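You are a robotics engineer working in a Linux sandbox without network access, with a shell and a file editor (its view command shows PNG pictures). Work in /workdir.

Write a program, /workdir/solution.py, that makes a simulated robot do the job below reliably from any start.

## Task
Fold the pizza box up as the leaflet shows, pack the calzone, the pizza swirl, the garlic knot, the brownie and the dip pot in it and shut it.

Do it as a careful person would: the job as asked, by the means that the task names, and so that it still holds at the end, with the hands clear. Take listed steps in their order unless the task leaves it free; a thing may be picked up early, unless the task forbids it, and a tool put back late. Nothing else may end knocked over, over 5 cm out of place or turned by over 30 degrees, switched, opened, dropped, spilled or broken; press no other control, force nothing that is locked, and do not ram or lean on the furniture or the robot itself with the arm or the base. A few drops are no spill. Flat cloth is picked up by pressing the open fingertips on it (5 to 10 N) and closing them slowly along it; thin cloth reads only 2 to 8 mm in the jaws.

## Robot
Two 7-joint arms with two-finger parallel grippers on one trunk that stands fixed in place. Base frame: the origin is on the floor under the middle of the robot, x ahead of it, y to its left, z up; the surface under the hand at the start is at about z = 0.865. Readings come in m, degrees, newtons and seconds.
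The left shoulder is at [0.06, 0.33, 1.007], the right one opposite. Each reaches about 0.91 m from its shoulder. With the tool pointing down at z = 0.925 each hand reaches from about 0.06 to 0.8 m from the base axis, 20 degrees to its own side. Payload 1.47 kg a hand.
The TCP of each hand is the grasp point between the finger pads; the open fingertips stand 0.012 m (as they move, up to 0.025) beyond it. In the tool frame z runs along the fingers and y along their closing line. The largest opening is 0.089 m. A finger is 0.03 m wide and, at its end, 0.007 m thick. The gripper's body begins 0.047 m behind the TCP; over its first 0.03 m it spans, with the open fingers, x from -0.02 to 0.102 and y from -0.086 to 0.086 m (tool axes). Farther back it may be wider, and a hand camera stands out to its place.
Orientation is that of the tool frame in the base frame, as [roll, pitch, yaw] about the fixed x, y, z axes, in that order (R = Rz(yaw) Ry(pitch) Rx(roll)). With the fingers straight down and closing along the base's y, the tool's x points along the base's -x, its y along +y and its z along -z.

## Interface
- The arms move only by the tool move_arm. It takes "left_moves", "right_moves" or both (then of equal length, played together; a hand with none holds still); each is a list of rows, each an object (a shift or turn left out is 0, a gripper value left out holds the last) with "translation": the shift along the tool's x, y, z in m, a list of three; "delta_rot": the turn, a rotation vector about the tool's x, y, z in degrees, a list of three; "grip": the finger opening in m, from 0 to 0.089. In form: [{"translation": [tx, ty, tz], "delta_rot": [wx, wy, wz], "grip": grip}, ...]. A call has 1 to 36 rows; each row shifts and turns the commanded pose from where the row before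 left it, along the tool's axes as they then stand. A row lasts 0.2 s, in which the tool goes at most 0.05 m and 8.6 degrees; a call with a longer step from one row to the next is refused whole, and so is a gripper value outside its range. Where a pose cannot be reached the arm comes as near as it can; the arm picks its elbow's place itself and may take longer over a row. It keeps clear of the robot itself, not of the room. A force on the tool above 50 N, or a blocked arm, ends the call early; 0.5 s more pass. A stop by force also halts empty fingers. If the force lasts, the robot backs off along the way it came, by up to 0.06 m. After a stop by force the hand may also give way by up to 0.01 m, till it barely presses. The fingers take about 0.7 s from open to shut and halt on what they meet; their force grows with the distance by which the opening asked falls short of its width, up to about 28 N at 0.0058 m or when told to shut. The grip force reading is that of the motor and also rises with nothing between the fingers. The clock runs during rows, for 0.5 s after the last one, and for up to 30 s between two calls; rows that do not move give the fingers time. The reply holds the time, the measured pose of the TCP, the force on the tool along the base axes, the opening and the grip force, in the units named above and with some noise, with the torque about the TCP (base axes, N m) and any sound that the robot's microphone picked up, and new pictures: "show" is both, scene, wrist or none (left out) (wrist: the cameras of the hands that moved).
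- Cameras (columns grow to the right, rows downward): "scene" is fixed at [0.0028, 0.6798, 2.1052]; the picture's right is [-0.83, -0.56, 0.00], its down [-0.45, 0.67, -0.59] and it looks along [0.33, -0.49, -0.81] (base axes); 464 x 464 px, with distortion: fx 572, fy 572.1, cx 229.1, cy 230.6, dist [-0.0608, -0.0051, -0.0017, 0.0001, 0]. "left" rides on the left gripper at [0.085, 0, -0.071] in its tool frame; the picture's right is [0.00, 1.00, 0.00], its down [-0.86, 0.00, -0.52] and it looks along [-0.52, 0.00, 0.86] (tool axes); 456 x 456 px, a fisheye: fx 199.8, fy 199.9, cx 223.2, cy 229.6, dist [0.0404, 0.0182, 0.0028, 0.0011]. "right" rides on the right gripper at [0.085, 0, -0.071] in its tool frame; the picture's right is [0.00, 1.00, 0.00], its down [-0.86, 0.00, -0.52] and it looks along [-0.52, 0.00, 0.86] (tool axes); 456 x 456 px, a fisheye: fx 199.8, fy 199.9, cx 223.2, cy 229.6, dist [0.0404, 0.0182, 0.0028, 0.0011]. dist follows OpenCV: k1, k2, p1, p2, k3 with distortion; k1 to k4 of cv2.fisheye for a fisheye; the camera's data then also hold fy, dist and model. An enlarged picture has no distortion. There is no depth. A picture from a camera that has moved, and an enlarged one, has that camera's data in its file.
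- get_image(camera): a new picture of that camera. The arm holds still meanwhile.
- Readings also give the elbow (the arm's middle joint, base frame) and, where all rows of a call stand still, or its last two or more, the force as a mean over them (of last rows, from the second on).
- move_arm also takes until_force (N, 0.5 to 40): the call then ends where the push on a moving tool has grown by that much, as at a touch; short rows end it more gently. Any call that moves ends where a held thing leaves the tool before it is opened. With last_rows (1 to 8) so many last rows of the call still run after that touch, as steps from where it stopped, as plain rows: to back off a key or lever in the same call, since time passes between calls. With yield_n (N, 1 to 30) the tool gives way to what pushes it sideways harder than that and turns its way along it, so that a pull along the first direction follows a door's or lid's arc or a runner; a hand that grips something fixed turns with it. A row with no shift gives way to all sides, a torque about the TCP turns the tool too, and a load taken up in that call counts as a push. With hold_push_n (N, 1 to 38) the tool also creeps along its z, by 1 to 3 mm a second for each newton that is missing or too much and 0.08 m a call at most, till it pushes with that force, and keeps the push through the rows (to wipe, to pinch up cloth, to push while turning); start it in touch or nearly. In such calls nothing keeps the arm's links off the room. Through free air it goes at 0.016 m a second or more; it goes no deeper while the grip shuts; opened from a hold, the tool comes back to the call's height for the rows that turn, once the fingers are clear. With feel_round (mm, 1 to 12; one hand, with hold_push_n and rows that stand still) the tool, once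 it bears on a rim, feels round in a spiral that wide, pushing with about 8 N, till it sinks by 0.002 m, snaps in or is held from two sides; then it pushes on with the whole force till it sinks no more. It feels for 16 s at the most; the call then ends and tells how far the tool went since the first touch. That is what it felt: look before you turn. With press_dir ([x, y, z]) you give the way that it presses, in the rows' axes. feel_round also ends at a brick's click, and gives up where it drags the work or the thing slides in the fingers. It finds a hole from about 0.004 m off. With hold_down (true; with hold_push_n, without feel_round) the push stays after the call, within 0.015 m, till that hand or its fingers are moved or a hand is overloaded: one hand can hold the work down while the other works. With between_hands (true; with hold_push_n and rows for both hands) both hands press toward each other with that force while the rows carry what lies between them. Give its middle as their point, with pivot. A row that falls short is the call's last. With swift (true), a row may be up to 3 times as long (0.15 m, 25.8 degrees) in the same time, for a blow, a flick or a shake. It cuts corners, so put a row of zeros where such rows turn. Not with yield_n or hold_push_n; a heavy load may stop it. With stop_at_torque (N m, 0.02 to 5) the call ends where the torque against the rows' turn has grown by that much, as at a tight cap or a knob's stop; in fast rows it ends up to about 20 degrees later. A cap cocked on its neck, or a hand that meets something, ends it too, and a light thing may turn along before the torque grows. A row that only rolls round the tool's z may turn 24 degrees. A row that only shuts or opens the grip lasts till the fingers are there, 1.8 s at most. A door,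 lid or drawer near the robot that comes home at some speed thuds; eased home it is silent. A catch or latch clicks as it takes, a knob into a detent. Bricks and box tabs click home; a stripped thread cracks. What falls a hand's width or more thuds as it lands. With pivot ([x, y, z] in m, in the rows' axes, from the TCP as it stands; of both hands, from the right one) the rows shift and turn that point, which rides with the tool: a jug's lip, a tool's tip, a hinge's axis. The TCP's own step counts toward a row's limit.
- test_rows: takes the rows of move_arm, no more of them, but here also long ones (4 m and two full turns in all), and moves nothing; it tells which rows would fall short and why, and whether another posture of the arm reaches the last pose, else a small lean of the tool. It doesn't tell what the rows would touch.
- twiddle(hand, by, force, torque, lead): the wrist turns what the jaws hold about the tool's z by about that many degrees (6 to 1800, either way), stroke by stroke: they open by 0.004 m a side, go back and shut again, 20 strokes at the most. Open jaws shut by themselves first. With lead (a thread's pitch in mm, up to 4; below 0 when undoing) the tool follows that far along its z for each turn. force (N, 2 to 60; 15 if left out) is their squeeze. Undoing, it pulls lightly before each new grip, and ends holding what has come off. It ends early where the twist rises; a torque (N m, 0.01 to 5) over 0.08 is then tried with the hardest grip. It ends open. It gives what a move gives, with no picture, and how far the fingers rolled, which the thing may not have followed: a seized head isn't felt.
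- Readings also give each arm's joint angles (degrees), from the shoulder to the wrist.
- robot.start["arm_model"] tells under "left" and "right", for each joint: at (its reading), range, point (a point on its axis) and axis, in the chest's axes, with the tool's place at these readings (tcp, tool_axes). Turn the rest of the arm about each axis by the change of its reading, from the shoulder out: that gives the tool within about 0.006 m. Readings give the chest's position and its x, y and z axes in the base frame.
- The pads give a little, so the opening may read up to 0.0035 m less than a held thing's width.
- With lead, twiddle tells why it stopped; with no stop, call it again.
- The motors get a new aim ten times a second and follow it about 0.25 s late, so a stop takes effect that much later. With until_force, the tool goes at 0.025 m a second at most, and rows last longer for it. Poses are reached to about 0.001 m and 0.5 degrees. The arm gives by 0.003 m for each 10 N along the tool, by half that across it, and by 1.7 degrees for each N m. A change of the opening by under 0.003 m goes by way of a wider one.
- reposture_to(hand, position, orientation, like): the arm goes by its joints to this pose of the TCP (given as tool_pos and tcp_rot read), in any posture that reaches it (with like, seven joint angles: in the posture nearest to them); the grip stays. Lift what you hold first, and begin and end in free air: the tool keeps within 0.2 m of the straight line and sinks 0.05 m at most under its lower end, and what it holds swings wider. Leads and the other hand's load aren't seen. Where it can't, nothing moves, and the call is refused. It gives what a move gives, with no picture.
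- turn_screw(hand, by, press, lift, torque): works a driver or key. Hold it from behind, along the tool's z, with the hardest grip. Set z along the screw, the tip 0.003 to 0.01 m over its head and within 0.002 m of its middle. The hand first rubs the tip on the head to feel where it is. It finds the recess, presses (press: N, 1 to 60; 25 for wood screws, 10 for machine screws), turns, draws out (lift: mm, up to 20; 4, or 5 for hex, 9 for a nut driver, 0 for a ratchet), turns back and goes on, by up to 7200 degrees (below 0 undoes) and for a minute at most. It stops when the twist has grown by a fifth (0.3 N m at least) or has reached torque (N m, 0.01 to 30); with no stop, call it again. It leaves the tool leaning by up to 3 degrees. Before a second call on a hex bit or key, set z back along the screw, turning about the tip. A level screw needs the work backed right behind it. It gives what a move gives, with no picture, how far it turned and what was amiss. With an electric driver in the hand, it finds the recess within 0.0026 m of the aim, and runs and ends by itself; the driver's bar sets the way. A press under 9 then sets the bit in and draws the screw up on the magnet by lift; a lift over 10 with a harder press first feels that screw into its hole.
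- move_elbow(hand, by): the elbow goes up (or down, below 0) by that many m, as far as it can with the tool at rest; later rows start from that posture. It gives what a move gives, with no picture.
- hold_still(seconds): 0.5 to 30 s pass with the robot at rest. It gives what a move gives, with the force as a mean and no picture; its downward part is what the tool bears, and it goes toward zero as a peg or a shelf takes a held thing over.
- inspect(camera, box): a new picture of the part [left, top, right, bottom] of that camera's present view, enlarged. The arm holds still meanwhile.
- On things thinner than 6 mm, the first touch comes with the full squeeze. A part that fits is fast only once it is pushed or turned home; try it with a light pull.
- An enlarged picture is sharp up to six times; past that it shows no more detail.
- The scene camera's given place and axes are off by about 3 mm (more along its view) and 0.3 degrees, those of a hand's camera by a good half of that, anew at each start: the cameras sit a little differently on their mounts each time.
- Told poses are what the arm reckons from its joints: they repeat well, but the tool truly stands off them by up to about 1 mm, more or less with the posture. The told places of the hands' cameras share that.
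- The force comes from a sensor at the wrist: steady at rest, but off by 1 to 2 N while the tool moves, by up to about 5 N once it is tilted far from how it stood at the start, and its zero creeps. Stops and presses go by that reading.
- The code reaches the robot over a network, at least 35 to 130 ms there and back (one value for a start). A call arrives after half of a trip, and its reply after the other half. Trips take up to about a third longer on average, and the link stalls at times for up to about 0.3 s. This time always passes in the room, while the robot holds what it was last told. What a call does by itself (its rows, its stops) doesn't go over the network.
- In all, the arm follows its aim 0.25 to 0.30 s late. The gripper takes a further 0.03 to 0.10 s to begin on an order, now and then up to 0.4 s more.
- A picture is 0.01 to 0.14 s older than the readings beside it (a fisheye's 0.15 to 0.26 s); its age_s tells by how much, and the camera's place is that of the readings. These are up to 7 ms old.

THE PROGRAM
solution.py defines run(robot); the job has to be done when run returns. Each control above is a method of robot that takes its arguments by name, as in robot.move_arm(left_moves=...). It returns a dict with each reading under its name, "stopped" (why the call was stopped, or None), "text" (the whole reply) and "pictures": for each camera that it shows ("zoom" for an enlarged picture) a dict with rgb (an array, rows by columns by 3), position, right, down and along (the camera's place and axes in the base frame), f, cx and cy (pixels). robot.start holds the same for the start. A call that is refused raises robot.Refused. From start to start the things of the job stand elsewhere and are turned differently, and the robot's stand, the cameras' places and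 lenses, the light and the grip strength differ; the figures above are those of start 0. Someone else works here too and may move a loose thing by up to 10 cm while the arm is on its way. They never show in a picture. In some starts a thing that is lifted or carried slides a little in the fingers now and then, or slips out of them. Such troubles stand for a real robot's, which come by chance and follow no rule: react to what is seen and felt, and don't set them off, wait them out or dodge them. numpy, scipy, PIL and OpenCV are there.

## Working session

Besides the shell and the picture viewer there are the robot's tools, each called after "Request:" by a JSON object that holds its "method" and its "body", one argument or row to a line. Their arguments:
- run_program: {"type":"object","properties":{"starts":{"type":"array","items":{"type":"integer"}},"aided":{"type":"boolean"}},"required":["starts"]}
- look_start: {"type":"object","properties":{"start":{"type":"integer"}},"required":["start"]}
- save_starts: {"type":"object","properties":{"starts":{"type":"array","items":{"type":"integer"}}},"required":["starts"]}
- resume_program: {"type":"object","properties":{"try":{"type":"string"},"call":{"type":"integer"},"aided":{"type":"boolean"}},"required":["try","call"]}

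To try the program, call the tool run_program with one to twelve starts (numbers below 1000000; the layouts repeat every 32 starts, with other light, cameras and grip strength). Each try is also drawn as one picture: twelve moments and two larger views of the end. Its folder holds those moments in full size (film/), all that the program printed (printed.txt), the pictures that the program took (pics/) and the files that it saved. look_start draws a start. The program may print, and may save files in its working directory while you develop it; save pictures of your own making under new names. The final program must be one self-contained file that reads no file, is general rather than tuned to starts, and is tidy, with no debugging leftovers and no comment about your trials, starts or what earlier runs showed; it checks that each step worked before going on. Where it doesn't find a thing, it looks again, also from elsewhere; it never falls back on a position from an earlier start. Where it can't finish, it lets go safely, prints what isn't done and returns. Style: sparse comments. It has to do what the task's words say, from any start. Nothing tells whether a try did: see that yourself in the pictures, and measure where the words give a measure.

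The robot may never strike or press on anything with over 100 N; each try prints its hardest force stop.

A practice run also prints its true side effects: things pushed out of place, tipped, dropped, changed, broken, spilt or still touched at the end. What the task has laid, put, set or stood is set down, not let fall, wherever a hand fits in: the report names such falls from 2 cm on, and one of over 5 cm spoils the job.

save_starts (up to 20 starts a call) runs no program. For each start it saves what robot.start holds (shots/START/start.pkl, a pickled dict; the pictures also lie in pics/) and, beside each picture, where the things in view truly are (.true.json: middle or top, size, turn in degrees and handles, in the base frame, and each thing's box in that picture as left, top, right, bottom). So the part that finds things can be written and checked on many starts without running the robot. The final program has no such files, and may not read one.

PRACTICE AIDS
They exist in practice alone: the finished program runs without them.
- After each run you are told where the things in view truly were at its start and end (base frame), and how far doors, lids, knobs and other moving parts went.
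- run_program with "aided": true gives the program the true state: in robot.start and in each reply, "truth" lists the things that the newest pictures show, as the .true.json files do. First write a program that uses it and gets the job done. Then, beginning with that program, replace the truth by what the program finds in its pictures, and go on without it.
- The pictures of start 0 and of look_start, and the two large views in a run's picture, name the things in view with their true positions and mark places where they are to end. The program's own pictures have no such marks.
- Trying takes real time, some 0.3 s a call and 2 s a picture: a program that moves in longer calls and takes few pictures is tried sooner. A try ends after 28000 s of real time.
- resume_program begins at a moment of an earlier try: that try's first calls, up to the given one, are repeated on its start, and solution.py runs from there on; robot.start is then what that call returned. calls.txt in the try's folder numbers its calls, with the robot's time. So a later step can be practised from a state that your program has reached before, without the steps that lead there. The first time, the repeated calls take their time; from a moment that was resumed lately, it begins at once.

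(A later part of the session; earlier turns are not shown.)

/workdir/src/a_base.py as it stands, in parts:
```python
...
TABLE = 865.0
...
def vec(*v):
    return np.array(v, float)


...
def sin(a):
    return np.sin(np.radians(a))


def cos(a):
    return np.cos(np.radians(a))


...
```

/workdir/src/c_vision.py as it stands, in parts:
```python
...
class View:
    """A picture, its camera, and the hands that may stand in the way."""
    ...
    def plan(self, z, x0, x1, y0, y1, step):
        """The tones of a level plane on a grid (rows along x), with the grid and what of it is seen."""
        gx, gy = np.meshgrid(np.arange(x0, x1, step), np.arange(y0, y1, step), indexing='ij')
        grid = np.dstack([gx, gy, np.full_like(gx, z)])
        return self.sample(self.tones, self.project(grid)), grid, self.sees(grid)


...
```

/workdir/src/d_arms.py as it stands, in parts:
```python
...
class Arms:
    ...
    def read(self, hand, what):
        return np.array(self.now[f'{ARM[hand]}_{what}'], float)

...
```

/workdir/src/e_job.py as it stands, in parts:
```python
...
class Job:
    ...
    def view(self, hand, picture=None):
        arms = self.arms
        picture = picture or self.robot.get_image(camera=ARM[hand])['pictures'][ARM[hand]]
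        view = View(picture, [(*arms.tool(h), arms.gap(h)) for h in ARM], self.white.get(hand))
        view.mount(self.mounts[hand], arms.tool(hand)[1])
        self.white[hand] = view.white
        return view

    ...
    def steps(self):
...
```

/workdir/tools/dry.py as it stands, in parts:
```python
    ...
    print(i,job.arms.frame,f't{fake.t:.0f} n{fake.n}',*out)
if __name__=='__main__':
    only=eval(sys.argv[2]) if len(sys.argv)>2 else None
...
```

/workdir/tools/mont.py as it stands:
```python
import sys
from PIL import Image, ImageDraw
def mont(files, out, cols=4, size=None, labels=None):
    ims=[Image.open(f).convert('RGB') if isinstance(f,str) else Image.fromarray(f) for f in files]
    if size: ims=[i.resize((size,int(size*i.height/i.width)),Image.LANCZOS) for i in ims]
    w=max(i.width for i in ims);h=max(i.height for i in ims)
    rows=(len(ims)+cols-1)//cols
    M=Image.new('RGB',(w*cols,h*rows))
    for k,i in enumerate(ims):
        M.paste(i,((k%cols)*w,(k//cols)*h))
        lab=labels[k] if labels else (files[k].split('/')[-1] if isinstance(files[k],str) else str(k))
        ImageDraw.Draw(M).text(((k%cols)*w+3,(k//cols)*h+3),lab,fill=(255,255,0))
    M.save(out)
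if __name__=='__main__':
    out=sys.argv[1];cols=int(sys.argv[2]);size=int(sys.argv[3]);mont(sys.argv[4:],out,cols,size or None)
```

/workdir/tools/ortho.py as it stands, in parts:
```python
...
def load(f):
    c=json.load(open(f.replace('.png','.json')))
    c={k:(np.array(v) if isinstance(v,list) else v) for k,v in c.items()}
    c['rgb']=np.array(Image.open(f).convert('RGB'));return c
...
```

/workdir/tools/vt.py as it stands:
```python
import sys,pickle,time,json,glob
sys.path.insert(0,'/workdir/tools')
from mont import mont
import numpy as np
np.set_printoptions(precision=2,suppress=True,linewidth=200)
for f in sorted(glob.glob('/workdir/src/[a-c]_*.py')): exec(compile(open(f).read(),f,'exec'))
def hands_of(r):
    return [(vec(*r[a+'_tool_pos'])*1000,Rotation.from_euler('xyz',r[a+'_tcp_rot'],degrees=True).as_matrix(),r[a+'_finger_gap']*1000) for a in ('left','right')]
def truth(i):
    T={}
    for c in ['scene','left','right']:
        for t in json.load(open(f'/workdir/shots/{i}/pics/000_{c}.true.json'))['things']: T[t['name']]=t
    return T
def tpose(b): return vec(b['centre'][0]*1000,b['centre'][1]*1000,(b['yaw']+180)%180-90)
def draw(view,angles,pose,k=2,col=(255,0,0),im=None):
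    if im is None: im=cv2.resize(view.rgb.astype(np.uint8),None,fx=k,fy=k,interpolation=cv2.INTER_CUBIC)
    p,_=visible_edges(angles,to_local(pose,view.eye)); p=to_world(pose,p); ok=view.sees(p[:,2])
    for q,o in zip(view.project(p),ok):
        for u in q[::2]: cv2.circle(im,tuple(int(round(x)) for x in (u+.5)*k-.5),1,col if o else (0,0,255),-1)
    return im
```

```bash
cd /workdir; for d in runs/041*; do echo $d; grep -vE '^#' $d/printed.txt | cut -c1-260; done
```

```text
runs/041_start0
calzone 3 4:3.8/0.0/t15.9 3:2.5/0.2/t17.3 2:2.5/0.0/t18.1 1:0.6/0.1/t19.5 0:0.6/0.0/t20.3 -1:-0.9/0.5/t21.7 -2:-2.2/1.0/t23.2 -3:-2.2/0.9/t24.1 -4:-4.1/2.4/t25.2 -5:-4.1/2.1/t26.1 -6:-4.5/2.2/t27.7 stopped in row 1 (left hand): the held thing left the tool; th
  up -6.600000000000001 0.0 [ 0.1  0.1 -0.1] [0.399, 0.378, 0.888] 0
pizza swirl 3 4:4.1/0.0/t39.2 3:2.7/0.0/t40.6 2:2.7/0.0/t41.4 1:0.8/0.1/t42.8 0:0.8/0.1/t43.6 -1:-1.3/0.9/t44.9 -2:-1.3/0.0/t45.8 -3:-3.5/1.3/t46.8 -4:-3.5/1.4/t47.6 -5:-3.9/2.1/t49.0 -6:-5.6/3.0/t50.0 
  up -6.0 2.5 [-0.2  0.2 -0.3] [0.458, 0.23, 0.925] 0
garlic knot 3 4:3.4/0.0/t58.3 3:3.4/0.0/t59.1 2:2.2/0.1/t60.5 1:1.1/0.1/t61.9 0:0.1/0.0/t63.3 -1:-1.0/0.3/t64.6 -2:-1.0/0.1/t65.5 -3:-3.5/1.0/t66.5 -4:-3.5/1.4/t67.3 -5:-4.2/2.9/t68.8 -6:-4.6/2.5/t70.2 stopped in row 1 (left hand): the held thing left the tool
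  up -5.399999999999999 2.1 [ 0.   0.1 -0.3] [0.377, 0.221, 0.927] 0
brownie 3 4:4.4/0.1/t78.5 3:3.6/0.0/t79.9 2:2.1/0.1/t81.3 1:0.8/0.1/t82.6 0:0.0/1.3/t84.0 -1:0.0/0.7/t84.8 -2:-2.9/1.0/t85.6 -3:-2.9/1.0/t86.5 -4:-3.2/1.7/t87.8 -5:-4.4/2.1/t89.3 -6:-5.5/2.6/t90.7 stopped in row 1 (left hand): the held thing left the tool; the
  up -5.5 2.0 [ 0.  -0.2 -0.2] [0.368, 0.299, 0.927] 0
dip pot 3 4:4.1/0.0/t98.9 3:3.3/0.0/t100.3 2:2.6/0.1/t101.6 1:1.1/0.1/t103.0 0:-0.3/0.0/t104.4 -1:-0.6/0.8/t105.7 -2:-0.6/3.3/t107.3 -3:-0.6/9.5/t108.4 
  up -0.6000000000000014 10.1 [-0.2 -0.1 -0.3] [0.45, 0.308, 0.928] 0
runs/041_start10
calzone 1 4:3.8/0.0/t16.2 3:3.2/0.1/t17.6 2:2.2/0.0/t19.0 1:0.9/0.0/t20.4 0:0.3/0.1/t21.8 -1:-2.6/1.3/t23.2 -2:-3.2/0.1/t24.6 -3:-2.3/2.4/t26.3 -4:-3.2/3.8/t27.9 
  up -3.8999999999999986 1.9 [ 0.   0.1 -0.2] [0.395, 0.073, 0.888] 0
pizza swirl 1 4:3.8/0.1/t36.2 3:3.8/0.0/t37.1 2:2.6/0.1/t38.4 1:1.3/0.0/t39.8 0:-0.3/0.1/t41.1 -1:-0.3/0.1/t42.0 -2:-1.6/0.6/t43.8 -3:-2.6/1.1/t45.2 -4:-3.2/1.7/t46.5 -5:-5.1/2.4/t47.6 -6:-5.1/1.6/t48.5 
  up -5.100000000000001 1.9 [-0.2 -0.1 -0.6] [0.318, 0.212, 0.926] 0
garlic knot 1 4:4.4/0.1/t57.3 3:3.4/0.0/t58.7 2:2.4/0.1/t60.1 1:0.5/0.0/t61.5 0:0.5/0.1/t62.4 -1:-1.4/0.6/t63.8 -2:-1.4/0.4/t64.6 -3:-3.3/1.4/t65.7 -4:-3.3/1.1/t66.5 -5:-1.7/0.1/t68.2 -6:-4.9/1.3/t70.0 stopped in row 1 (left hand): the held thing left the tool
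  up -4.899999999999999 1.0 [ 0.2 -0.2  0.1] [0.398, 0.229, 0.928] 0
brownie 1 4:3.4/0.1/t78.5 3:3.4/0.1/t79.4 2:1.5/0.0/t80.8 1:1.5/0.0/t81.6 0:-0.1/0.0/t83.0 -1:-0.7/1.0/t84.5 -2:-2.0/0.5/t85.7 -3:-4.2/12.0/t87.3 
  up -3.0 0.9 [0.2 0.  0. ] [0.417, 0.154, 0.887] 0
dip pot 1 4:4.2/0.1/t95.3 3:3.6/0.1/t96.7 2:1.6/0.2/t98.1 1:1.6/0.0/t99.0 0:-0.3/0.5/t100.4 -1:-0.3/0.2/t101.2 -2:-0.6/5.4/t102.3 
  up -0.6000000000000014 5.6 [ 0.  -0.2 -0.3] [0.337, 0.134, 0.927] 0
runs/041_start13
calzone 1 4:3.9/0.0/t16.0 3:3.0/0.1/t17.3 2:1.9/0.0/t18.6 1:0.6/0.1/t20.0 0:0.6/0.1/t20.8 -1:-1.0/1.0/t22.1 -2:-1.0/0.9/t23.0 -3:-1.8/0.1/t24.6 -4:-3.4/1.8/t25.4 -5:-4.3/1.9/t26.7 -6:-4.9/2.8/t28.3 
  up -4.899999999999999 2.1 [ 0.   0.1 -0.5] [0.466, 0.183, 0.928] 0
pizza swirl 1 4:3.7/0.0/t38.4 3:3.7/0.1/t39.2 2:1.5/0.0/t40.5 1:1.5/0.0/t41.4 0:-0.5/0.5/t43.0 -1:-0.5/0.4/t43.9 -2:-1.6/0.2/t45.4 -3:-2.5/0.9/t47.0 -4:-3.1/1.5/t48.8 -5:-4.9/1.8/t50.3 -6:-4.9/1.1/t51.3 
  up -4.899999999999999 1.8 [ 0.2  0.  -0.1] [0.52, 0.034, 0.926] 0
garlic knot 1 4:3.9/0.0/t61.1 3:3.9/0.1/t62.0 2:1.9/0.1/t63.3 1:1.9/0.0/t64.1 0:-0.1/0.0/t65.5 -1:-0.1/0.1/t66.3 -2:-1.9/1.2/t67.7 -3:-3.0/0.9/t68.9 -4:-3.4/1.7/t70.2 -5:-4.5/1.9/t71.8 -6:-4.9/1.4/t73.3 
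  up -4.899999999999999 1.9 [ 0.3 -0.6 -0.3] [0.438, 0.028, 0.927] 0
brownie 1 4:3.5/0.1/t81.8 3:3.5/0.1/t82.6 2:1.6/0.1/t83.9 1:1.6/0.2/t84.8 0:0.0/0.3/t86.1 -1:0.0/0.3/t86.9 -2:-2.8/1.0/t87.7 -3:-2.4/1.3/t88.5 -4:-2.8/2.8/t90.2 stopped in row 1 (left hand): the held thing left the tool; the commanded pose is now the measured 
  up -3.3000000000000043 1.5 [ 0.1  0.1 -0.8] [0.432, 0.106, 0.927] 0
dip pot 1 4:3.4/0.0/t99.1 3:3.4/0.1/t99.9 2:2.3/0.1/t101.2 1:1.0/0.1/t102.6 0:0.3/0.1/t103.9 -1:-0.6/1.6/t105.3 -2:-0.6/4.2/t106.4 
  up -0.6000000000000014 4.3 [-0.2 -0.1 -0.4] [0.515, 0.113, 0.927] 0
runs/041_start18
calzone 2 4:3.7/0.1/t16.0 3:2.9/0.1/t17.4 2:1.9/0.0/t18.8 1:1.1/0.2/t20.2 0:0.1/0.0/t21.5 -1:-0.7/1.1/t22.7 -2:-1.7/1.2/t23.9 -3:-2.5/1.1/t25.1 -4:-2.5/1.5/t26.3 -5:-4.6/3.0/t27.3 -6:-3.3/0.6/t28.9 stopped in row 1 (left hand): the held thing left the tool; th
  up -6.200000000000003 2.4 [-0.1  0.  -0.3] [0.391, 0.133, 0.927] 1
pizza swirl 2 4:3.5/0.1/t37.4 3:3.5/0.1/t38.2 2:1.9/0.2/t39.8 1:1.7/0.7/t41.4 0:0.4/0.8/t42.9 -1:-2.8/2.0/t44.0 -2:-1.7/1.2/t45.3 -3:-2.8/1.6/t46.9 -4:-2.8/4.1/t48.2 -5:-3.5/2.9/t49.7 -6:-5.6/3.4/t50.7 
  up -5.600000000000001 0.1 [-0.1  0.   0. ] [0.293, 0.258, 0.886] 0
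garlic knot 2 4:3.3/0.1/t59.1 3:3.3/0.1/t59.9 2:1.7/0.1/t61.2 1:1.7/0.0/t62.0 0:-0.1/0.3/t63.4 -1:-0.1/0.7/t64.2 -2:-2.7/1.2/t65.2 -3:-2.7/1.1/t66.1 -4:-3.5/1.6/t67.7 -5:-4.3/1.3/t69.3 -6:-4.5/2.4/t70.8 stopped in row 1 (left hand): the held thing left the too
  up -5.300000000000004 1.9 [-0.5  0.  -0.2] [0.37, 0.286, 0.928] 0
brownie 2 4:4.3/0.0/t79.0 3:3.2/0.0/t80.4 2:2.5/0.0/t81.9 1:1.2/0.0/t83.3 0:-0.4/0.9/t84.7 -1:-0.4/0.5/t85.5 -2:-2.7/1.4/t86.5 -3:-2.7/1.4/t87.4 -4:-4.0/2.2/t89.0 -5:-4.0/1.8/t89.8 -6:-5.6/2.8/t90.8 
  up -5.600000000000001 3.7 [-0.1  0.2 -0.3] [0.401, 0.214, 0.927] 0
dip pot 2 4:3.7/0.1/t99.0 3:2.9/0.0/t100.3 2:2.1/0.0/t101.7 1:1.1/0.1/t103.1 0:-0.2/0.1/t104.5 -1:-0.2/0.0/t105.3 -2:-0.7/3.7/t106.7 -3:-0.7/8.0/t107.7 
  up -0.6999999999999957 7.8 [ 0.2  0.  -0.1] [0.325, 0.182, 0.928] 0
runs/041_start4
calzone 3 4:3.9/0.1/t16.0 3:3.0/0.1/t17.4 2:1.5/0.1/t18.7 1:1.5/0.0/t19.5 0:-0.3/0.5/t20.9 -1:-0.3/1.0/t21.7 -2:-1.8/0.8/t23.2 -3:-2.5/1.1/t24.4 -4:-3.4/0.8/t26.0 -5:-4.3/1.9/t27.9 -6:-4.9/3.3/t29.2 stopped in row 1 (left hand): the held thing left the tool; t
  up -4.899999999999999 2.3 [ 0.1 -0.2 -0.4] [0.489, 0.097, 0.928] 0
pizza swirl 3 4:3.7/0.0/t39.6 3:3.7/0.0/t40.4 2:1.5/0.0/t41.7 1:1.5/0.0/t42.5 0:-0.5/0.1/t43.9 -1:-0.5/0.1/t44.7 -2:-2.0/0.3/t46.0 -3:-2.0/0.6/t46.8 -4:-3.6/2.5/t48.2 -5:-4.0/1.0/t49.4 -6:-4.9/0.8/t51.3 stopped in row 1 (left hand): the held thing left the too
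  up -4.899999999999999 1.0 [-0.3  0.5 -0.3] [0.443, 0.25, 0.927] 0
garlic knot 3 4:3.9/0.0/t60.0 3:3.9/0.1/t60.8 2:1.9/0.0/t62.1 1:1.0/0.1/t63.5 0:0.1/0.2/t64.8 -1:-1.0/0.2/t66.2 -2:-1.4/0.4/t67.4 -3:-2.3/0.3/t68.6 -4:-2.3/0.8/t70.4 -5:-4.3/1.4/t71.4 -6:-2.3/0.1/t73.4 stopped in row 1 (left hand): the held thing left the tool
  up -5.399999999999999 1.6 [-0.1  0.  -0.4] [0.524, 0.25, 0.927] 0
brownie 3 4:4.0/0.1/t83.6 3:3.1/0.1/t85.0 2:1.6/0.0/t86.3 1:1.6/0.0/t87.2 0:0.0/0.1/t88.5 -1:-0.9/0.5/t89.8 -2:-1.5/1.2/t91.1 -3:-2.8/1.0/t92.3 -4:-3.3/1.7/t93.8 -5:-4.4/2.4/t95.6 -6:-5.3/1.7/t97.2 stopped in row 1 (left hand): the held thing left the tool; th
  up -5.299999999999997 0.9 [ 0.   0.  -0.6] [0.527, 0.172, 0.925] 0
dip pot 3 4:3.8/0.1/t105.7 3:2.5/0.0/t107.1 2:2.5/0.2/t107.9 1:1.0/0.1/t109.2 0:-0.1/0.1/t110.6 -1:-0.6/0.8/t111.9 -2:-0.6/4.4/t112.9 -3:-0.6/4.2/t113.7 -4:-0.6/10.2/t114.5 
  up -0.6000000000000014 9.7 [ 0.2  0.  -0.7] [0.445, 0.17, 0.927] 0
runs/041_start7
calzone 3 4:4.0/0.0/t16.5 3:3.0/0.0/t17.9 2:1.8/0.0/t19.4 1:0.8/0.2/t20.8 0:-0.1/0.5/t22.2 -1:-0.1/0.4/t23.1 -2:-1.3/1.6/t24.4 -3:-2.3/1.0/t25.7 -4:-3.8/2.1/t27.3 -5:-4.1/2.0/t29.1 -6:-5.7/1.8/t30.8 stopped in row 1 (left hand): the held thing left the tool; t
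  up -5.700000000000003 1.4 [-0.1  0.3 -0.5] [0.393, 0.297, 0.927] 1
pizza swirl 3 4:4.1/0.0/t41.7 3:2.8/0.0/t43.0 2:1.9/0.2/t44.4 1:0.7/0.0/t45.8 0:0.0/0.0/t47.2 -1:-0.9/0.9/t48.6 -2:-1.5/0.4/t49.9 -3:-4.0/1.2/t51.0 -4:-4.0/1.4/t51.8 -5:-4.3/1.3/t53.1 -6:-5.5/2.2/t54.7 
  up -5.5 1.5 [-0.2  0.6 -0.3] [0.429, 0.14, 0.924] 0
garlic knot 3 4:4.1/0.1/t63.9 3:3.5/0.2/t65.3 2:2.3/0.0/t66.7 1:0.7/0.0/t68.1 0:0.7/0.0/t69.0 -1:-1.5/1.0/t70.5 -2:-1.5/0.1/t71.3 -3:-2.1/0.9/t73.0 -4:-3.0/1.2/t74.7 -5:-4.3/0.5/t76.4 -6:-4.9/0.9/t78.2 stopped in row 1 (left hand): the held thing left the tool
  up -5.5 1.9 [-0.4  0.1 -0.5] [0.347, 0.145, 0.928] 0
brownie 3 4:3.6/0.0/t87.0 3:3.6/0.0/t87.8 2:1.7/0.1/t89.2 1:1.7/0.0/t90.1 0:-0.2/0.7/t91.5 -1:-0.2/1.2/t92.4 -2:-2.9/0.6/t93.5 -3:-2.9/1.3/t94.4 -4:3.6/2.3/t96.1 -5:-3.9/2.1/t97.5 -6:-6.0/1.9/t98.4 
  up -6.0 2.4 [-0.4  0.2  0. ] [0.35, 0.224, 0.927] 0
dip pot 3 4:3.8/0.0/t107.8 3:3.8/0.0/t108.6 2:1.4/0.1/t110.0 1:1.4/0.0/t110.9 0:-0.2/0.1/t112.3 -1:-0.2/0.0/t113.2 -2:-0.5/3.5/t114.7 -3:-0.5/5.3/t116.1 -4:-0.5/7.7/t117.2 
  up -0.5 7.4 [-0.3  0.3 -0.3] [0.432, 0.22, 0.928] 0
```

```bash
cd /workdir
for s in 0 7 10; do grep -E '^#(7|8|9|10|11|12) ' runs/041_start$s/printed.txt | cut -c1-130; done
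cat > /tmp/m.py <<'E'
import pickle,cv2,numpy as np
rows=[]
for s in (0,7,18):
    P=pickle.load(open(f'/workdir/runs/041_start{s}/food.pkl','rb'))
    rows.append(np.hstack([P[i][0]['rgb'] for i in (1,2,3)]))
cv2.imwrite('/workdir/view/m.png',np.vstack(rows)[...,::-1])
E
python3 /tmp/m.py
```

```text
#8 t15 L(400,378,16)a(191,0,0)F(0,0,0)g59 box(454,-167,4)
#9 t30 L(400,378,53)a(191,0,0)F(0,0,0)g34 box(454,-167,4)
#11 t31 L(401,378,19)a(191,0,0)F(0,1,11)g36 box(454,-167,4)
#12 t34 L(399,377,75)a(191,0,0)F(0,0,0)g55 box(454,-167,4)
#8 t15 L(393,297,17)a(182,0,0)F(0,0,0)g59 box(400,-161,31)
#9 t32 L(393,298,54)a(182,0,0)F(0,0,0)g35 box(400,-161,31)
#11 t34 L(393,297,14)a(182,0,0)F(0,0,1)g35 box(400,-161,31)
#12 t36 L(393,297,77)a(182,0,0)F(0,0,0)g55 box(400,-161,31)
#8 t15 L(394,72,15)a(198,0,0)F(0,0,0)g59 box(481,-191,-9)
#9 t29 L(394,72,12)a(198,0,0)F(0,0,0)g37 box(481,-191,-9) !! stopped in row 1 (left hand): the held thing left the tool
#11 t30 L(394,72,12)a(198,0,0)F(0,0,0)g37 box(481,-191,-9)
#12 t32 L(394,72,74)a(198,0,0)F(0,0,0)g55 box(481,-191,-9)
```

View /workdir/view/m.png

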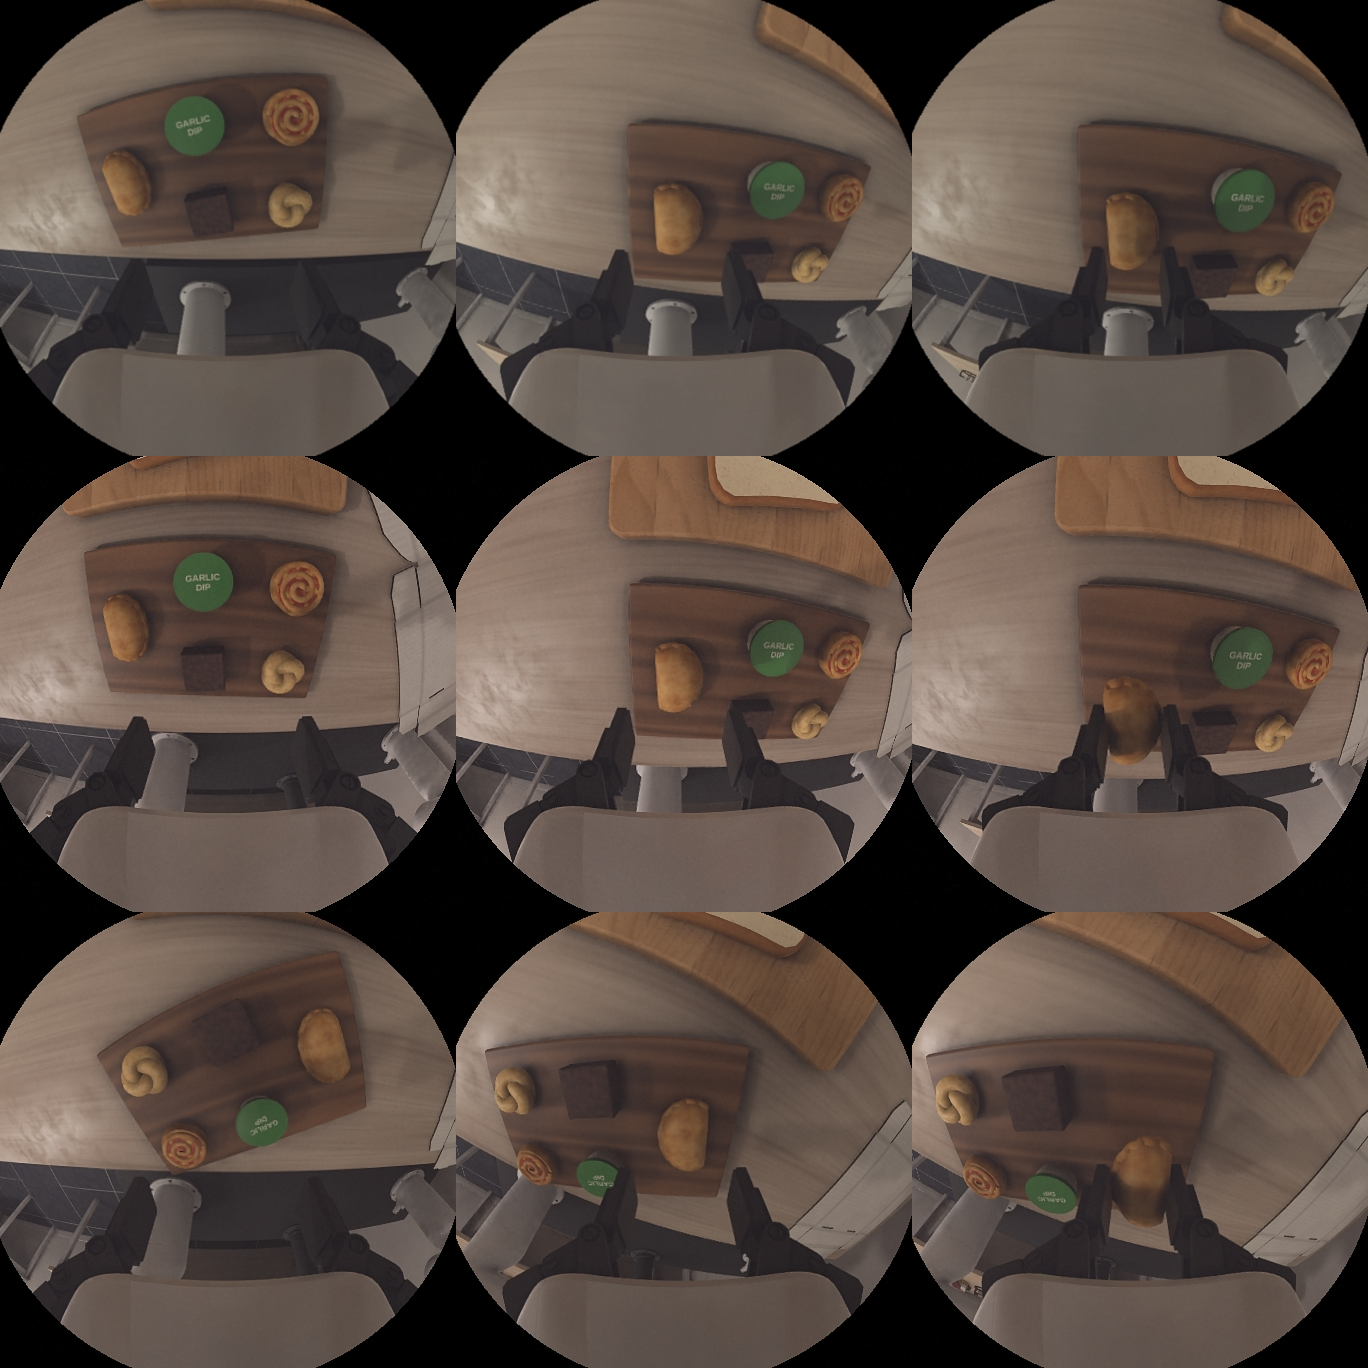

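```bash
cd /workdir && cat > /tmp/m.py <<'E'
exec(open('/workdir/tools/vt.py').read())
N=['calzone','pizza swirl','garlic knot','brownie','dip pot']
ims=[]
for s in (0,4,7,10,13,18):
    P=pickle.load(open(f'/workdir/runs/041_start{s}/food.pkl','rb'))
    pic,hands,T=P[1]; v=View(pic,hands); o=[]
    for n in N:
        c=vec(*T[n]['centre'])*1000; t,g,seen=v.plan(c[2]+8,c[0]-13,c[0]+13,c[1]-13,c[1]+13,1)
        o.append(np.median(t,(0,1)))
    c=np.mean([T[n]['centre'] for n in N[1:]],0)*1000; t,g,seen=v.plan(877,c[0]-10,c[0]+10,c[1]-10,c[1]+10,1)
    print(s,*o,'board',np.median(t,(0,1)))
    c=np.mean([T[n]['centre'] for n in N],0)*1000
    t,g,seen=v.plan(895,c[0]-130,c[0]+200,c[1]-160,c[1]+160,1.5)
    t=t[::-1,::-1]
    ims.append(np.vstack([np.clip(t[...,0]*130+200,0,255),np.clip(t[...,1]*70+20,0,255),np.clip(t[...,2]*200+128,0,255)]))
h=min(i.shape[0] for i in ims)
cv2.imwrite('/workdir/view/m.png',np.hstack([i[:h] for i in ims]))
E
python3 /tmp/m.py
```

```text
0 [0.08 1.48 0.16] [-0.17  1.52 -0.01] [0.07 1.14 0.21] [-0.48  0.08 -0.23] [-0.24 -0.25  1.06] board [-0.39  0.56 -0.18]
4 [-0.07  1.59  0.22] [-0.13  1.55  0.03] [0.02 1.14 0.26] [-0.63  0.1  -0.22] [-0.11 -0.28  0.79] board [-0.41  0.59 -0.12]
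7 [0.05 1.5  0.19] [-0.19  1.59  0.01] [0.08 1.17 0.24] [-0.51  0.12 -0.2 ] [-0.3  -0.26  1.18] board [-0.42  0.62 -0.14]
10 [-0.17  1.29  0.1 ] [-0.1   1.35 -0.04] [0.02 1.04 0.19] [-0.56 -0.08 -0.23] [-0.2  -0.27  0.87] board [-0.36  0.38 -0.15]
13 [-0.02  1.46  0.15] [-0.24  1.51  0.01] [0.03 1.15 0.21] [-0.53  0.12 -0.21] [-0.32 -0.23  1.07] board [-0.47  0.59 -0.16]
18 [-0.01  1.47  0.17] [-0.06  1.49 -0.02] [0.12 1.11 0.22] [-0.49  0.05 -0.21] [-0.2  -0.25  0.95] board [-0.28  0.48 -0.12][ WARN:0@0.952] global loadsave.cpp:1063 imwrite_ Unsupported depth image for selected encoder is fallbacked to CV_8U.
```

View /workdir/view/m.png

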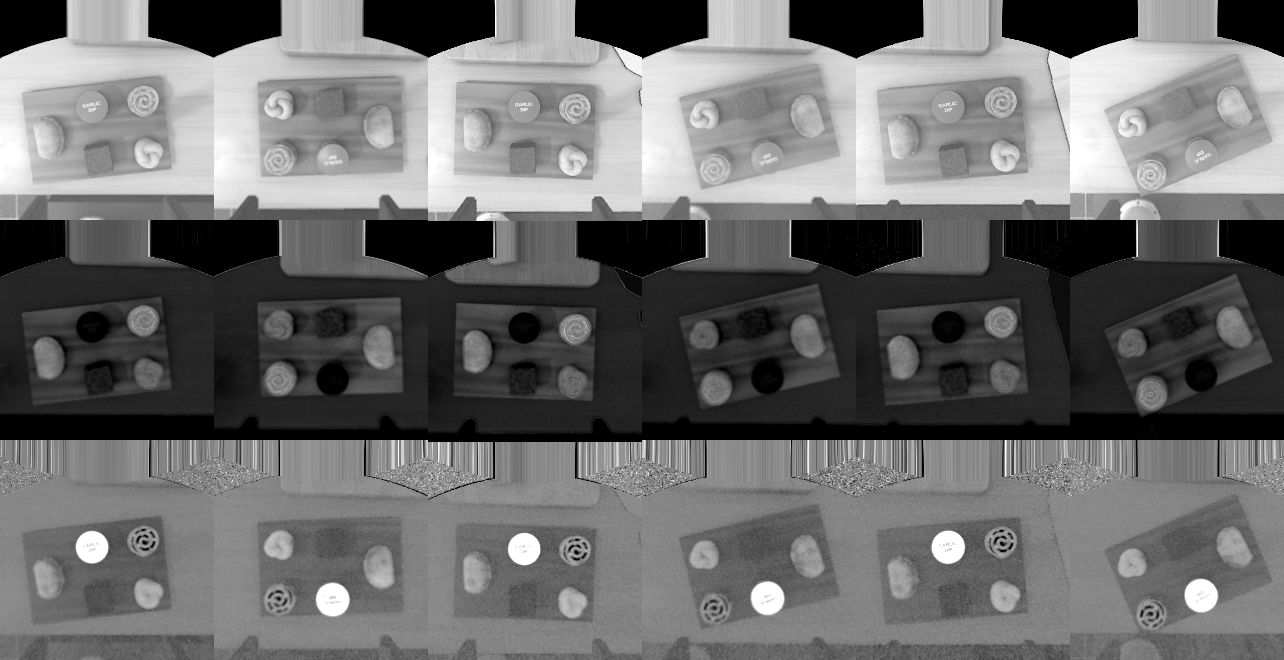

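```bash
cd /workdir && cat > src/c_wfood.py <<'E'

# ---------------------------------------------------------------- the food

Food = namedtuple('Food', 'length width height shape tone spread squeeze')
FOODS = {
    'calzone': Food(70, 41, 15, 2.6, (0, 1.45, .17, .04), (.45, .4, .16, .09), 7),
    'pizza swirl': Food(48, 48, 16, 2, (-.15, 1.45, 0, .2), (.45, .45, .2, .11), 7),
    'garlic knot': Food(43, 43, 14, 2, (.02, 1.12, .22, .05), (.45, .3, .14, .09), 7),
    'brownie': Food(42, 42, 19, 8, (-.55, .05, -.21, .05), (.25, .27, .13, .2), 7),
    'dip pot': Food(47, 47, 22, 2, (-.23, -.26, 1, .1), (.6, .5, .55, .5), 4),
}
Sighting = namedtuple('Sighting', 'point yaw match')


def outline_kernel(food, yaw, step):
    """Weights that take the mean over a food's outline, less the mean over a ring round it."""
    ticks = np.arange(-int(48 / step), int(48 / step) + 1) * step
    gx, gy = np.meshgrid(ticks, ticks, indexing='ij')
    u, v = gx * cos(yaw) + gy * sin(yaw), gy * cos(yaw) - gx * sin(yaw)

    def within(margin):
        r = (np.abs(u / (food.length / 2 + margin)) ** food.shape
             + np.abs(v / (food.width / 2 + margin)) ** food.shape) ** (1 / food.shape)
        return np.clip((1 - r) * food.width / 3 + .5, 0, 1)

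    inside, ring = within(0), within(9) - within(0)
    return (inside / inside.sum() - ring / ring.sum()).astype(np.float32)


def find_food(view, window, support, step=1.5):
    """name: sighting, for each food that shows in the window (x0, x1, y0, y1) if it lies at that height."""
    tones, grid, seen = view.plan(TABLE + support + 17, *window, step)
    green = cv2.GaussianBlur(tones[..., 2], (0, 0), 1 / step)
    mean = cv2.GaussianBlur(green, (0, 0), 3 / step)
    speckle = np.sqrt(cv2.GaussianBlur((green - mean) ** 2, (0, 0), 3 / step))
    features = np.dstack([cv2.GaussianBlur(tones[..., :2], (0, 0), 1 / step), (green + mean) / 2, speckle])
    scores = {}
    for name, food in FOODS.items():
        like = (seen / (1 + (((features - food.tone) / food.spread) ** 2).sum(-1) ** 2)).astype(np.float32)
        yaws = np.arange(0, 180 if food.length > food.width else 90 if food.shape > 2 else 1, 6)
        maps = np.array([cv2.filter2D(like, -1, outline_kernel(food, yaw, step)) for yaw in yaws])
        scores[name] = maps.max(0), yaws[maps.argmax(0)]
    found, free = {}, seen.copy()
    while scores:
        name = max(scores, key=lambda n: (scores[n][0] * free).max())
        match, yaws = scores.pop(name)
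        best = np.unravel_index((match * free).argmax(), free.shape)
        if (match * free)[best] < .25:
            break
        near = np.linalg.norm(grid - grid[best], axis=-1)
        weight = np.maximum(match - .9 * match[best], 0) * (near < 9)
        middle = (grid * weight[..., None]).sum((0, 1)) / weight.sum()
        found[name] = Sighting(at_height(view.eye, middle, support + FOODS[name].height), yaws[best], match[best])
        free &= near > 36
    return found


def at_height(eye, point, z):
    """Where the line of sight through a point is z above the table."""
    return eye + (point - eye) * (TABLE + z - eye[2]) / (point[2] - eye[2])

E
cat > tools/ft.py <<'E'
exec(open('/workdir/tools/vt.py').read())
np.set_printoptions(precision=1,suppress=True,linewidth=200)
def rep(tag,v,T,win):
    t0=time.time(); F=find_food(v,win,12); o=[]
    for n,f in FOODS.items():
        if n not in F: o.append(f'{n[:3]} ---'); continue
        if n not in T: o.append(f'{n[:3]} ?{F[n].match:.2f}'); continue
        e=F[n].point[:2]-vec(*T[n]['centre'][:2])*1000; per=180 if n=='calzone' else 90
        o.append(f"{n[:3]} {F[n].match:.2f}({e[0]:.0f},{e[1]:.0f})"+(f"{(F[n].yaw-T[n]['yaw']+per/2)%per-per/2:.0f}°" if n in('calzone','brownie') else ''))
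    print(tag,*o,f'{time.time()-t0:.1f}s')
if __name__=='__main__':
  for s in (0,4,7,10,13,18):
    P=pickle.load(open(f'/workdir/runs/041_start{s}/food.pkl','rb'))
    for i in (0,1,2,8):
        pic,hands,T=P[i]; v=View(pic,hands); c=hands[0][0]
        rep(f'{s}.{i}',v,T,(c[0]-120,c[0]+260,c[1]-260,c[1]+260))
E
python3 tools/ft.py
```

```text
0.0 cal 0.55(-0,3)1° piz 0.30(1,2) gar 0.74(1,3) bro 0.49(3,-1)1° dip 0.88(0,0) 0.5s
0.1 cal 0.56(-0,2)1° piz 0.46(0,2) gar 0.75(-0,2) bro 0.60(-0,0)1° dip 0.88(-1,0) 0.4s
0.2 cal 0.52(2,7)1° piz 0.28(-0,6) gar 0.67(-0,6) bro 0.31(65,52)19° dip 0.84(1,4) 0.4s
0.8 cal 0.53(-0,3)1° piz 0.46(0,3) gar 0.66(-1,1) bro 0.63(-0,1)1° dip 0.88(-1,0) 0.4s
4.0 cal 0.48(2,2)0° piz --- gar 0.68(2,3) bro 0.53(3,1)0° dip 0.71(3,0) 0.4s
4.1 cal 0.53(1,1)0° piz 0.32(2,1) gar 0.72(2,3) bro 0.67(2,3)0° dip 0.79(2,0) 0.4s
4.2 cal 0.65(4,1)0° piz --- gar 0.53(2,4) bro 0.66(1,3)-6° dip 0.49(6,8) 0.4s
4.8 cal 0.32(159,131)-12° piz --- gar 0.63(1,2) bro 0.62(1,1)0° dip 0.79(2,0) 0.5s
7.0 cal 0.57(-1,2)-2° piz 0.28(0,3) gar 0.72(-1,3) bro 0.50(7,-8)-32° dip 0.88(-1,1) 0.4s
7.1 cal 0.58(-1,1)-2° piz 0.42(0,3) gar 0.75(-1,3) bro 0.61(-1,0)-2° dip 0.88(-2,0) 0.4s
7.2 cal 0.55(3,4)-2° piz 0.30(1,6) gar 0.66(1,5) bro --- dip 0.85(-0,2) 0.5s
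7.8 cal 0.52(-1,1)-2° piz 0.42(-0,3) gar 0.73(-0,2) bro 0.64(0,-0)-2° dip 0.89(-1,-0) 0.5s
10.0 cal 0.67(2,-2)0° piz --- gar 0.75(1,-2) bro 0.54(1,1)-6° dip 0.79(2,-3) 0.4s
10.1 cal 0.58(1,-2)6° piz 0.26(-1,-1) gar 0.68(-0,-0) bro 0.45(-7,33)-6° dip 0.81(-1,-1) 0.4s
10.2 cal 0.61(3,-1)0° piz --- gar 0.46(1,1) bro 0.50(0,2)-6° dip 0.49(3,8) 0.4s
10.8 cal --- piz --- gar 0.55(1,-0) bro 0.48(0,-0)0° dip 0.79(1,-1) 0.4s
13.0 cal 0.62(-1,5)3° piz 0.33(-0,1) gar 0.75(-2,0) bro 0.48(3,-1)3° dip 0.87(-1,1) 0.4s
13.1 cal 0.60(-1,6)-3° piz 0.48(-0,1) gar 0.77(-3,0) bro 0.60(-2,1)3° dip 0.86(-1,1) 0.4s
13.2 cal 0.61(1,7)3° piz 0.35(1,-1) gar 0.69(-3,-2) bro 0.30(67,49)15° dip 0.78(1,0) 0.4s
13.8 cal 0.59(-1,6)-3° piz 0.50(0,1) gar 0.71(-3,-2) bro 0.66(-2,1)3° dip 0.84(-0,1) 0.4s
18.0 cal 0.70(0,-4)3° piz --- gar 0.74(-1,-2) bro 0.64(-0,-5)-3° dip 0.83(0,-4) 0.4s
18.1 cal 0.68(2,-4)3° piz 0.33(-2,-3) gar 0.73(-1,-2) bro 0.62(-2,-3)-3° dip 0.84(-1,-4) 0.4s
18.2 cal 0.67(3,-4)3° piz --- gar 0.61(1,-3) bro 0.56(2,-3)3° dip 0.35(3,7) 0.4s
18.8 cal 0.29(139,135)-87° piz --- gar 0.69(-1,-3) bro 0.57(1,-5)3° dip 0.79(-0,-5) 0.4s
```

```bash
cd /workdir && cat > /tmp/m.py <<'E'
exec(open('/workdir/tools/vt.py').read())
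N=['calzone','pizza swirl','garlic knot','brownie']
S={n:[] for n in N+['cut','bread']}
def feats(v,c,r):
    step=1.5; tones,g,seen=v.plan(c[2],c[0]-40,c[0]+40,c[1]-40,c[1]+40,step)
    green = cv2.GaussianBlur(tones[..., 2], (0, 0), 1 / step)
    mean = cv2.GaussianBlur(green, (0, 0), 3 / step)
    sp = np.sqrt(cv2.GaussianBlur((green - mean) ** 2, (0, 0), 3 / step))
    m=np.linalg.norm(g-c,axis=-1)<r
    if not seen[m].all(): return None
    return np.r_[tones[m].mean(0),sp[m].mean(),green[m].std(),np.linalg.norm(v.eye-c)]
for s in (0,4,7,10,13,18):
    for pic,hands,T in pickle.load(open(f'/workdir/runs/041_start{s}/food.pkl','rb')):
        v=View(pic,hands)
        for n in N:
            c=vec(*T[n]['centre'])*1000+(0,0,6)
            if c[2]<900:
                f=feats(v,c,15)
                if f is not None: S[n].append(f)
for i in range(32):
    st=pickle.load(open(f'/workdir/shots/{i}/start.pkl','rb')); v=View(st['pictures']['left'],hands_of(st)); T=truth(i)
    for n in N:
        f=feats(v,vec(*T[n]['centre'])*1000+(0,0,6),15)
        if f is not None: S[n].append(f)
    if 'slice of bread' in T:
        c=vec(*T['slice of bread']['centre'])*1000
        for k,d in(('bread',0),('cut',vec(-20,-95,-10))):
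            f=feats(v,c+d,15)
            if f is not None: S[k].append(f)
for n,f in S.items():
    f=np.array(f); print(n,len(f))
    for nm,m in(('near',f[:,5]<260),('far',f[:,5]>=260)):
        if m.sum(): print('  ',nm,m.sum(),*[np.percentile(f[m,:5],q,axis=0) for q in(2,50,98)])
E
python3 /tmp/m.py
```

```text
calzone 88
   near 52 [-0.25  1.21  0.06  0.01  0.03] [-0.02  1.46  0.15  0.02  0.04] [0.14 1.72 0.28 0.02 0.07]
   far 36 [-0.37  1.57  0.13  0.01  0.02] [-0.24  1.85  0.19  0.01  0.05] [-0.01  1.99  0.26  0.02  0.07]
pizza swirl 92
   near 57 [-0.28  1.13 -0.12  0.06  0.1 ] [-0.18  1.49 -0.09  0.13  0.18] [-0.07  1.69 -0.01  0.18  0.24]
   far 35 [-0.45  1.35 -0.07  0.02  0.04] [-0.37  1.96 -0.01  0.04  0.07] [-0.02  2.25  0.07  0.08  0.12]
garlic knot 91
   near 56 [-0.13  0.92  0.12  0.02  0.02] [-0.01  1.07  0.2   0.02  0.04] [0.18 1.19 0.24 0.04 0.06]
   far 35 [-0.25  1.23  0.21  0.01  0.02] [-0.17  1.45  0.23  0.02  0.03] [0.02 1.52 0.3  0.02 0.03]
brownie 86
   near 52 [-0.66 -0.38 -0.24  0.01  0.01] [-0.53  0.06 -0.21  0.01  0.02] [-0.39  0.19  0.52  0.07  0.46]
   far 34 [-0.87  0.18 -0.25  0.01  0.01] [-0.76  0.42 -0.22  0.01  0.02] [-0.53  0.6  -0.18  0.03  0.04]
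cut 10
   far 10 [-0.43  1.34  0.04  0.    0.01] [-0.34  1.39  0.06  0.01  0.01] [-0.25  1.55  0.08  0.02  0.03]
bread 12
   far 12 [-0.    0.62  0.15  0.    0.  ] [0.08 0.7  0.17 0.01 0.01] [0.15 0.72 0.18 0.01 0.02]
```

```bash
cd /workdir && sed -i "s|        v=View(pic,hands)$|        v=View(pic,hands,View(pickle.load(open(f'/workdir/shots/{s}/start.pkl','rb'))['pictures']['left']).white)|" /tmp/m.py && python3 /tmp/m.py
```

```text
calzone 88
   near 52 [-0.58  1.42  0.05  0.01  0.03] [-0.27  1.7   0.14  0.02  0.04] [-0.11  1.93  0.26  0.02  0.07]
   far 36 [-0.37  1.73  0.13  0.01  0.02] [-0.27  1.86  0.19  0.01  0.05] [-0.08  1.99  0.25  0.02  0.07]
pizza swirl 92
   near 57 [-0.6   1.4  -0.14  0.06  0.1 ] [-0.45  1.75 -0.1   0.13  0.18] [-0.25  1.97 -0.03  0.18  0.24]
   far 35 [-0.45  1.53 -0.08  0.02  0.04] [-0.37  1.96 -0.01  0.04  0.07] [-0.21  2.25  0.07  0.08  0.12]
garlic knot 91
   near 56 [-0.41  1.2   0.11  0.02  0.02] [-0.25  1.33  0.19  0.02  0.04] [-0.05  1.42  0.23  0.04  0.06]
   far 35 [-0.31  1.37  0.21  0.01  0.02] [-0.17  1.45  0.23  0.02  0.03] [-0.05  1.52  0.3   0.02  0.03]
brownie 86
   near 52 [-0.95 -0.05 -0.25  0.01  0.01] [-0.77  0.31 -0.23  0.01  0.02] [-0.61  0.4   0.5   0.07  0.46]
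   far 34 [-0.88  0.3  -0.25  0.01  0.01] [-0.76  0.42 -0.22  0.01  0.02] [-0.63  0.6  -0.18  0.03  0.04]
cut 10
   far 10 [-0.43  1.34  0.04  0.    0.01] [-0.34  1.39  0.06  0.01  0.01] [-0.25  1.55  0.08  0.02  0.03]
bread 12
   far 12 [-0.    0.62  0.15  0.    0.  ] [0.08 0.7  0.17 0.01 0.01] [0.15 0.72 0.18 0.01 0.02]
```

```bash
cd /workdir && python3 - <<'E'
p='src/c_wfood.py'; s=open(p).read()
a=s.index("    'calzone'"); b=s.index("}\nSighting")
s=s[:a]+"""    'calzone': Food(70, 41, 15, 2.6, (-.27, 1.8, .16, .02), (.55, .5, .18, .09), 7),
    'pizza swirl': Food(48, 48, 16, 2, (-.42, 1.8, -.06, .11), (.55, .6, .2, .11), 7),
    'garlic knot': Food(43, 43, 14, 2, (-.22, 1.36, .21, .02), (.5, .34, .15, .09), 7),
    'brownie': Food(42, 42, 19, 8, (-.8, .3, -.23, .02), (.3, .33, .14, .2), 7),
    'dip pot': Food(47, 47, 22, 2, (-.45, 0, 1, .1), (.7, .55, .6, .5), 4),
"""+s[b:]
s=s.replace("(green + mean) / 2, speckle","mean, speckle").replace("mean = cv2.GaussianBlur(green, (0, 0), 3 / step)","mean = cv2.GaussianBlur(green, (0, 0), 2.5 / step)")
open(p,'w').write(s)
p='tools/ft.py'; s=open(p).read()
s=s.replace("v=View(pic,hands);","v=View(pic,hands,View(pickle.load(open(f'/workdir/shots/{s}/start.pkl','rb'))['pictures']['left']).white);").replace("(0,1,2,8)","(0,1,8)")
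s+="""  for i in range(0,32,2):
    st=pickle.load(open(f'/workdir/shots/{i}/start.pkl','rb')); v=View(st['pictures']['left'],hands_of(st)); T=truth(i)
    f=pickle.load(open('/workdir/dev/layouts.pkl','rb'))[i]
    rep(f'S{i}',v,T,(f[1]-20,f[1]+380,f[3]-150,f[3]+480))
"""
open(p,'w').write(s)
E
python3 tools/ft.py
```

```text
0.0 cal 0.60(-0,3)1° piz 0.72(1,2) gar 0.78(1,3) bro 0.52(-2,1)7° dip 0.86(0,0) 0.4s
0.1 cal 0.56(-0,2)1° piz 0.75(0,2) gar 0.75(-0,2) bro 0.62(-1,1)7° dip 0.86(-0,0) 0.4s
0.8 cal 0.54(-0,3)-5° piz 0.76(0,3) gar 0.68(-1,1) bro 0.61(-1,2)1° dip 0.86(-1,0) 0.4s
4.0 cal 0.72(2,2)0° piz 0.67(2,1) gar 0.74(2,3) bro 0.57(3,2)0° dip 0.72(3,0) 0.4s
4.1 cal 0.62(1,1)0° piz 0.73(1,1) gar 0.72(2,3) bro 0.59(2,3)0° dip 0.81(2,0) 0.4s
4.8 cal 0.35(159,131)-12° piz --- gar 0.69(1,2) bro 0.58(2,1)0° dip 0.77(2,0) 0.4s
7.0 cal 0.65(-1,2)-2° piz 0.68(0,3) gar 0.79(-1,3) bro 0.52(-2,1)4° dip 0.86(-1,1) 0.4s
7.1 cal 0.60(-1,1)-2° piz 0.68(0,4) gar 0.77(-1,3) bro 0.60(-1,1)4° dip 0.85(-2,0) 0.4s
7.8 cal 0.54(-1,1)-2° piz 0.68(-0,3) gar 0.75(-0,2) bro 0.62(0,-0)4° dip 0.88(-1,-0) 0.4s
10.0 cal 0.74(2,-2)0° piz 0.54(1,-2) gar 0.77(1,-2) bro 0.39(-1,3)-6° dip 0.76(2,-3) 0.4s
10.1 cal 0.61(1,-2)6° piz 0.63(-1,-1) gar 0.67(-0,-0) bro 0.42(-7,34)-6° dip 0.78(-1,-1) 0.4s
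10.8 cal --- piz --- gar 0.60(1,-0) bro 0.46(1,-1)0° dip 0.76(1,-1) 0.4s
13.0 cal 0.69(-1,4)3° piz 0.74(-0,1) gar 0.79(-2,0) bro 0.47(5,-1)-3° dip 0.85(-0,1) 0.4s
13.1 cal 0.63(-1,5)-3° piz 0.75(-0,1) gar 0.80(-3,0) bro 0.57(-3,1)3° dip 0.85(-1,1) 0.4s
13.8 cal 0.62(-1,6)-3° piz 0.73(0,1) gar 0.76(-3,-2) bro 0.60(-2,1)3° dip 0.84(-0,1) 0.4s
18.0 cal 0.76(0,-4)3° piz 0.60(-1,-3) gar 0.78(-1,-2) bro 0.55(-2,-2)-3° dip 0.82(0,-4) 0.4s
18.1 cal 0.70(2,-4)3° piz 0.72(-2,-3) gar 0.75(-1,-2) bro 0.55(-3,-3)-3° dip 0.82(-1,-5) 0.4s
18.8 cal 0.28(139,134)-87° piz --- gar 0.72(-1,-3) bro 0.50(-0,-4)3° dip 0.78(-1,-5) 0.4s
S0 cal 0.65(-7,0)1° piz 0.56(-5,-0) gar 0.80(-3,-0) bro 0.62(-5,-4)1° dip 0.82(-4,-3) 0.5s
S2 cal 0.66(-0,4)-1° piz --- gar 0.70(2,3) bro 0.61(3,4)-1° dip 0.84(3,1) 0.4s
S4 cal 0.73(-6,-3)-6° piz --- gar 0.70(-3,-1) bro 0.56(-4,-5)0° dip 0.84(-2,-4) 0.5s
S6 cal 0.80(-4,1)-1° piz 0.48(-2,0) gar 0.82(-1,0) bro 0.56(-6,-2)-1° dip 0.85(-1,-0) 0.5s
S8 cal 0.77(-1,0)1° piz 0.59(0,0) gar 0.80(0,0) bro 0.64(-3,1)-5° dip 0.87(2,-1) 0.5s
S10 cal 0.75(-5,2)0° piz 0.40(-5,2) gar 0.81(-4,3) bro 0.47(-9,4)-6° dip 0.84(-4,2) 0.5s
S12 cal 0.74(-3,6)-1° piz --- gar 0.69(1,3) bro 0.67(-3,4)-1° dip 0.79(1,2) 0.4s
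S14 cal 0.72(-4,5)1° piz 0.46(-1,4) gar 0.81(0,2) bro 0.58(-4,-1)1° dip 0.80(-1,1) 0.4s
S16 cal 0.67(-2,2)2° piz --- gar 0.63(2,2) bro 0.39(-1,-1)2° dip 0.83(-0,-0) 0.5s
S18 cal 0.78(-0,0)-3° piz 0.49(-0,1) gar 0.79(1,2) bro 0.60(-4,-1)3° dip 0.85(2,1) 0.5s
S20 cal 0.71(-3,0)-2° piz 0.34(-2,-1) gar 0.76(-2,-1) bro 0.62(-5,3)-2° dip 0.85(0,-0) 0.5s
S22 cal 0.70(-2,5)-4° piz 0.38(-1,4) gar 0.80(-0,4) bro 0.66(1,1)2° dip 0.85(-1,1) 0.5s
S24 cal 0.71(-3,5)1° piz 0.46(-0,4) gar 0.74(0,3) bro 0.58(0,6)1° dip 0.83(-1,3) 0.5s
S26 cal 0.72(-4,6)1° piz 0.29(-2,6) gar 0.76(-2,6) bro 0.62(-3,6)1° dip 0.83(-3,3) 0.5s
S28 cal 0.70(-4,6)-1° piz 0.36(-1,4) gar 0.81(-0,4) bro 0.68(-4,3)-1° dip 0.79(-2,2) 0.5s
S30 cal 0.66(-5,4)4° piz --- gar 0.49(-1,-1) bro 0.51(-7,1)-2° dip 0.78(-3,0) 0.5s
```

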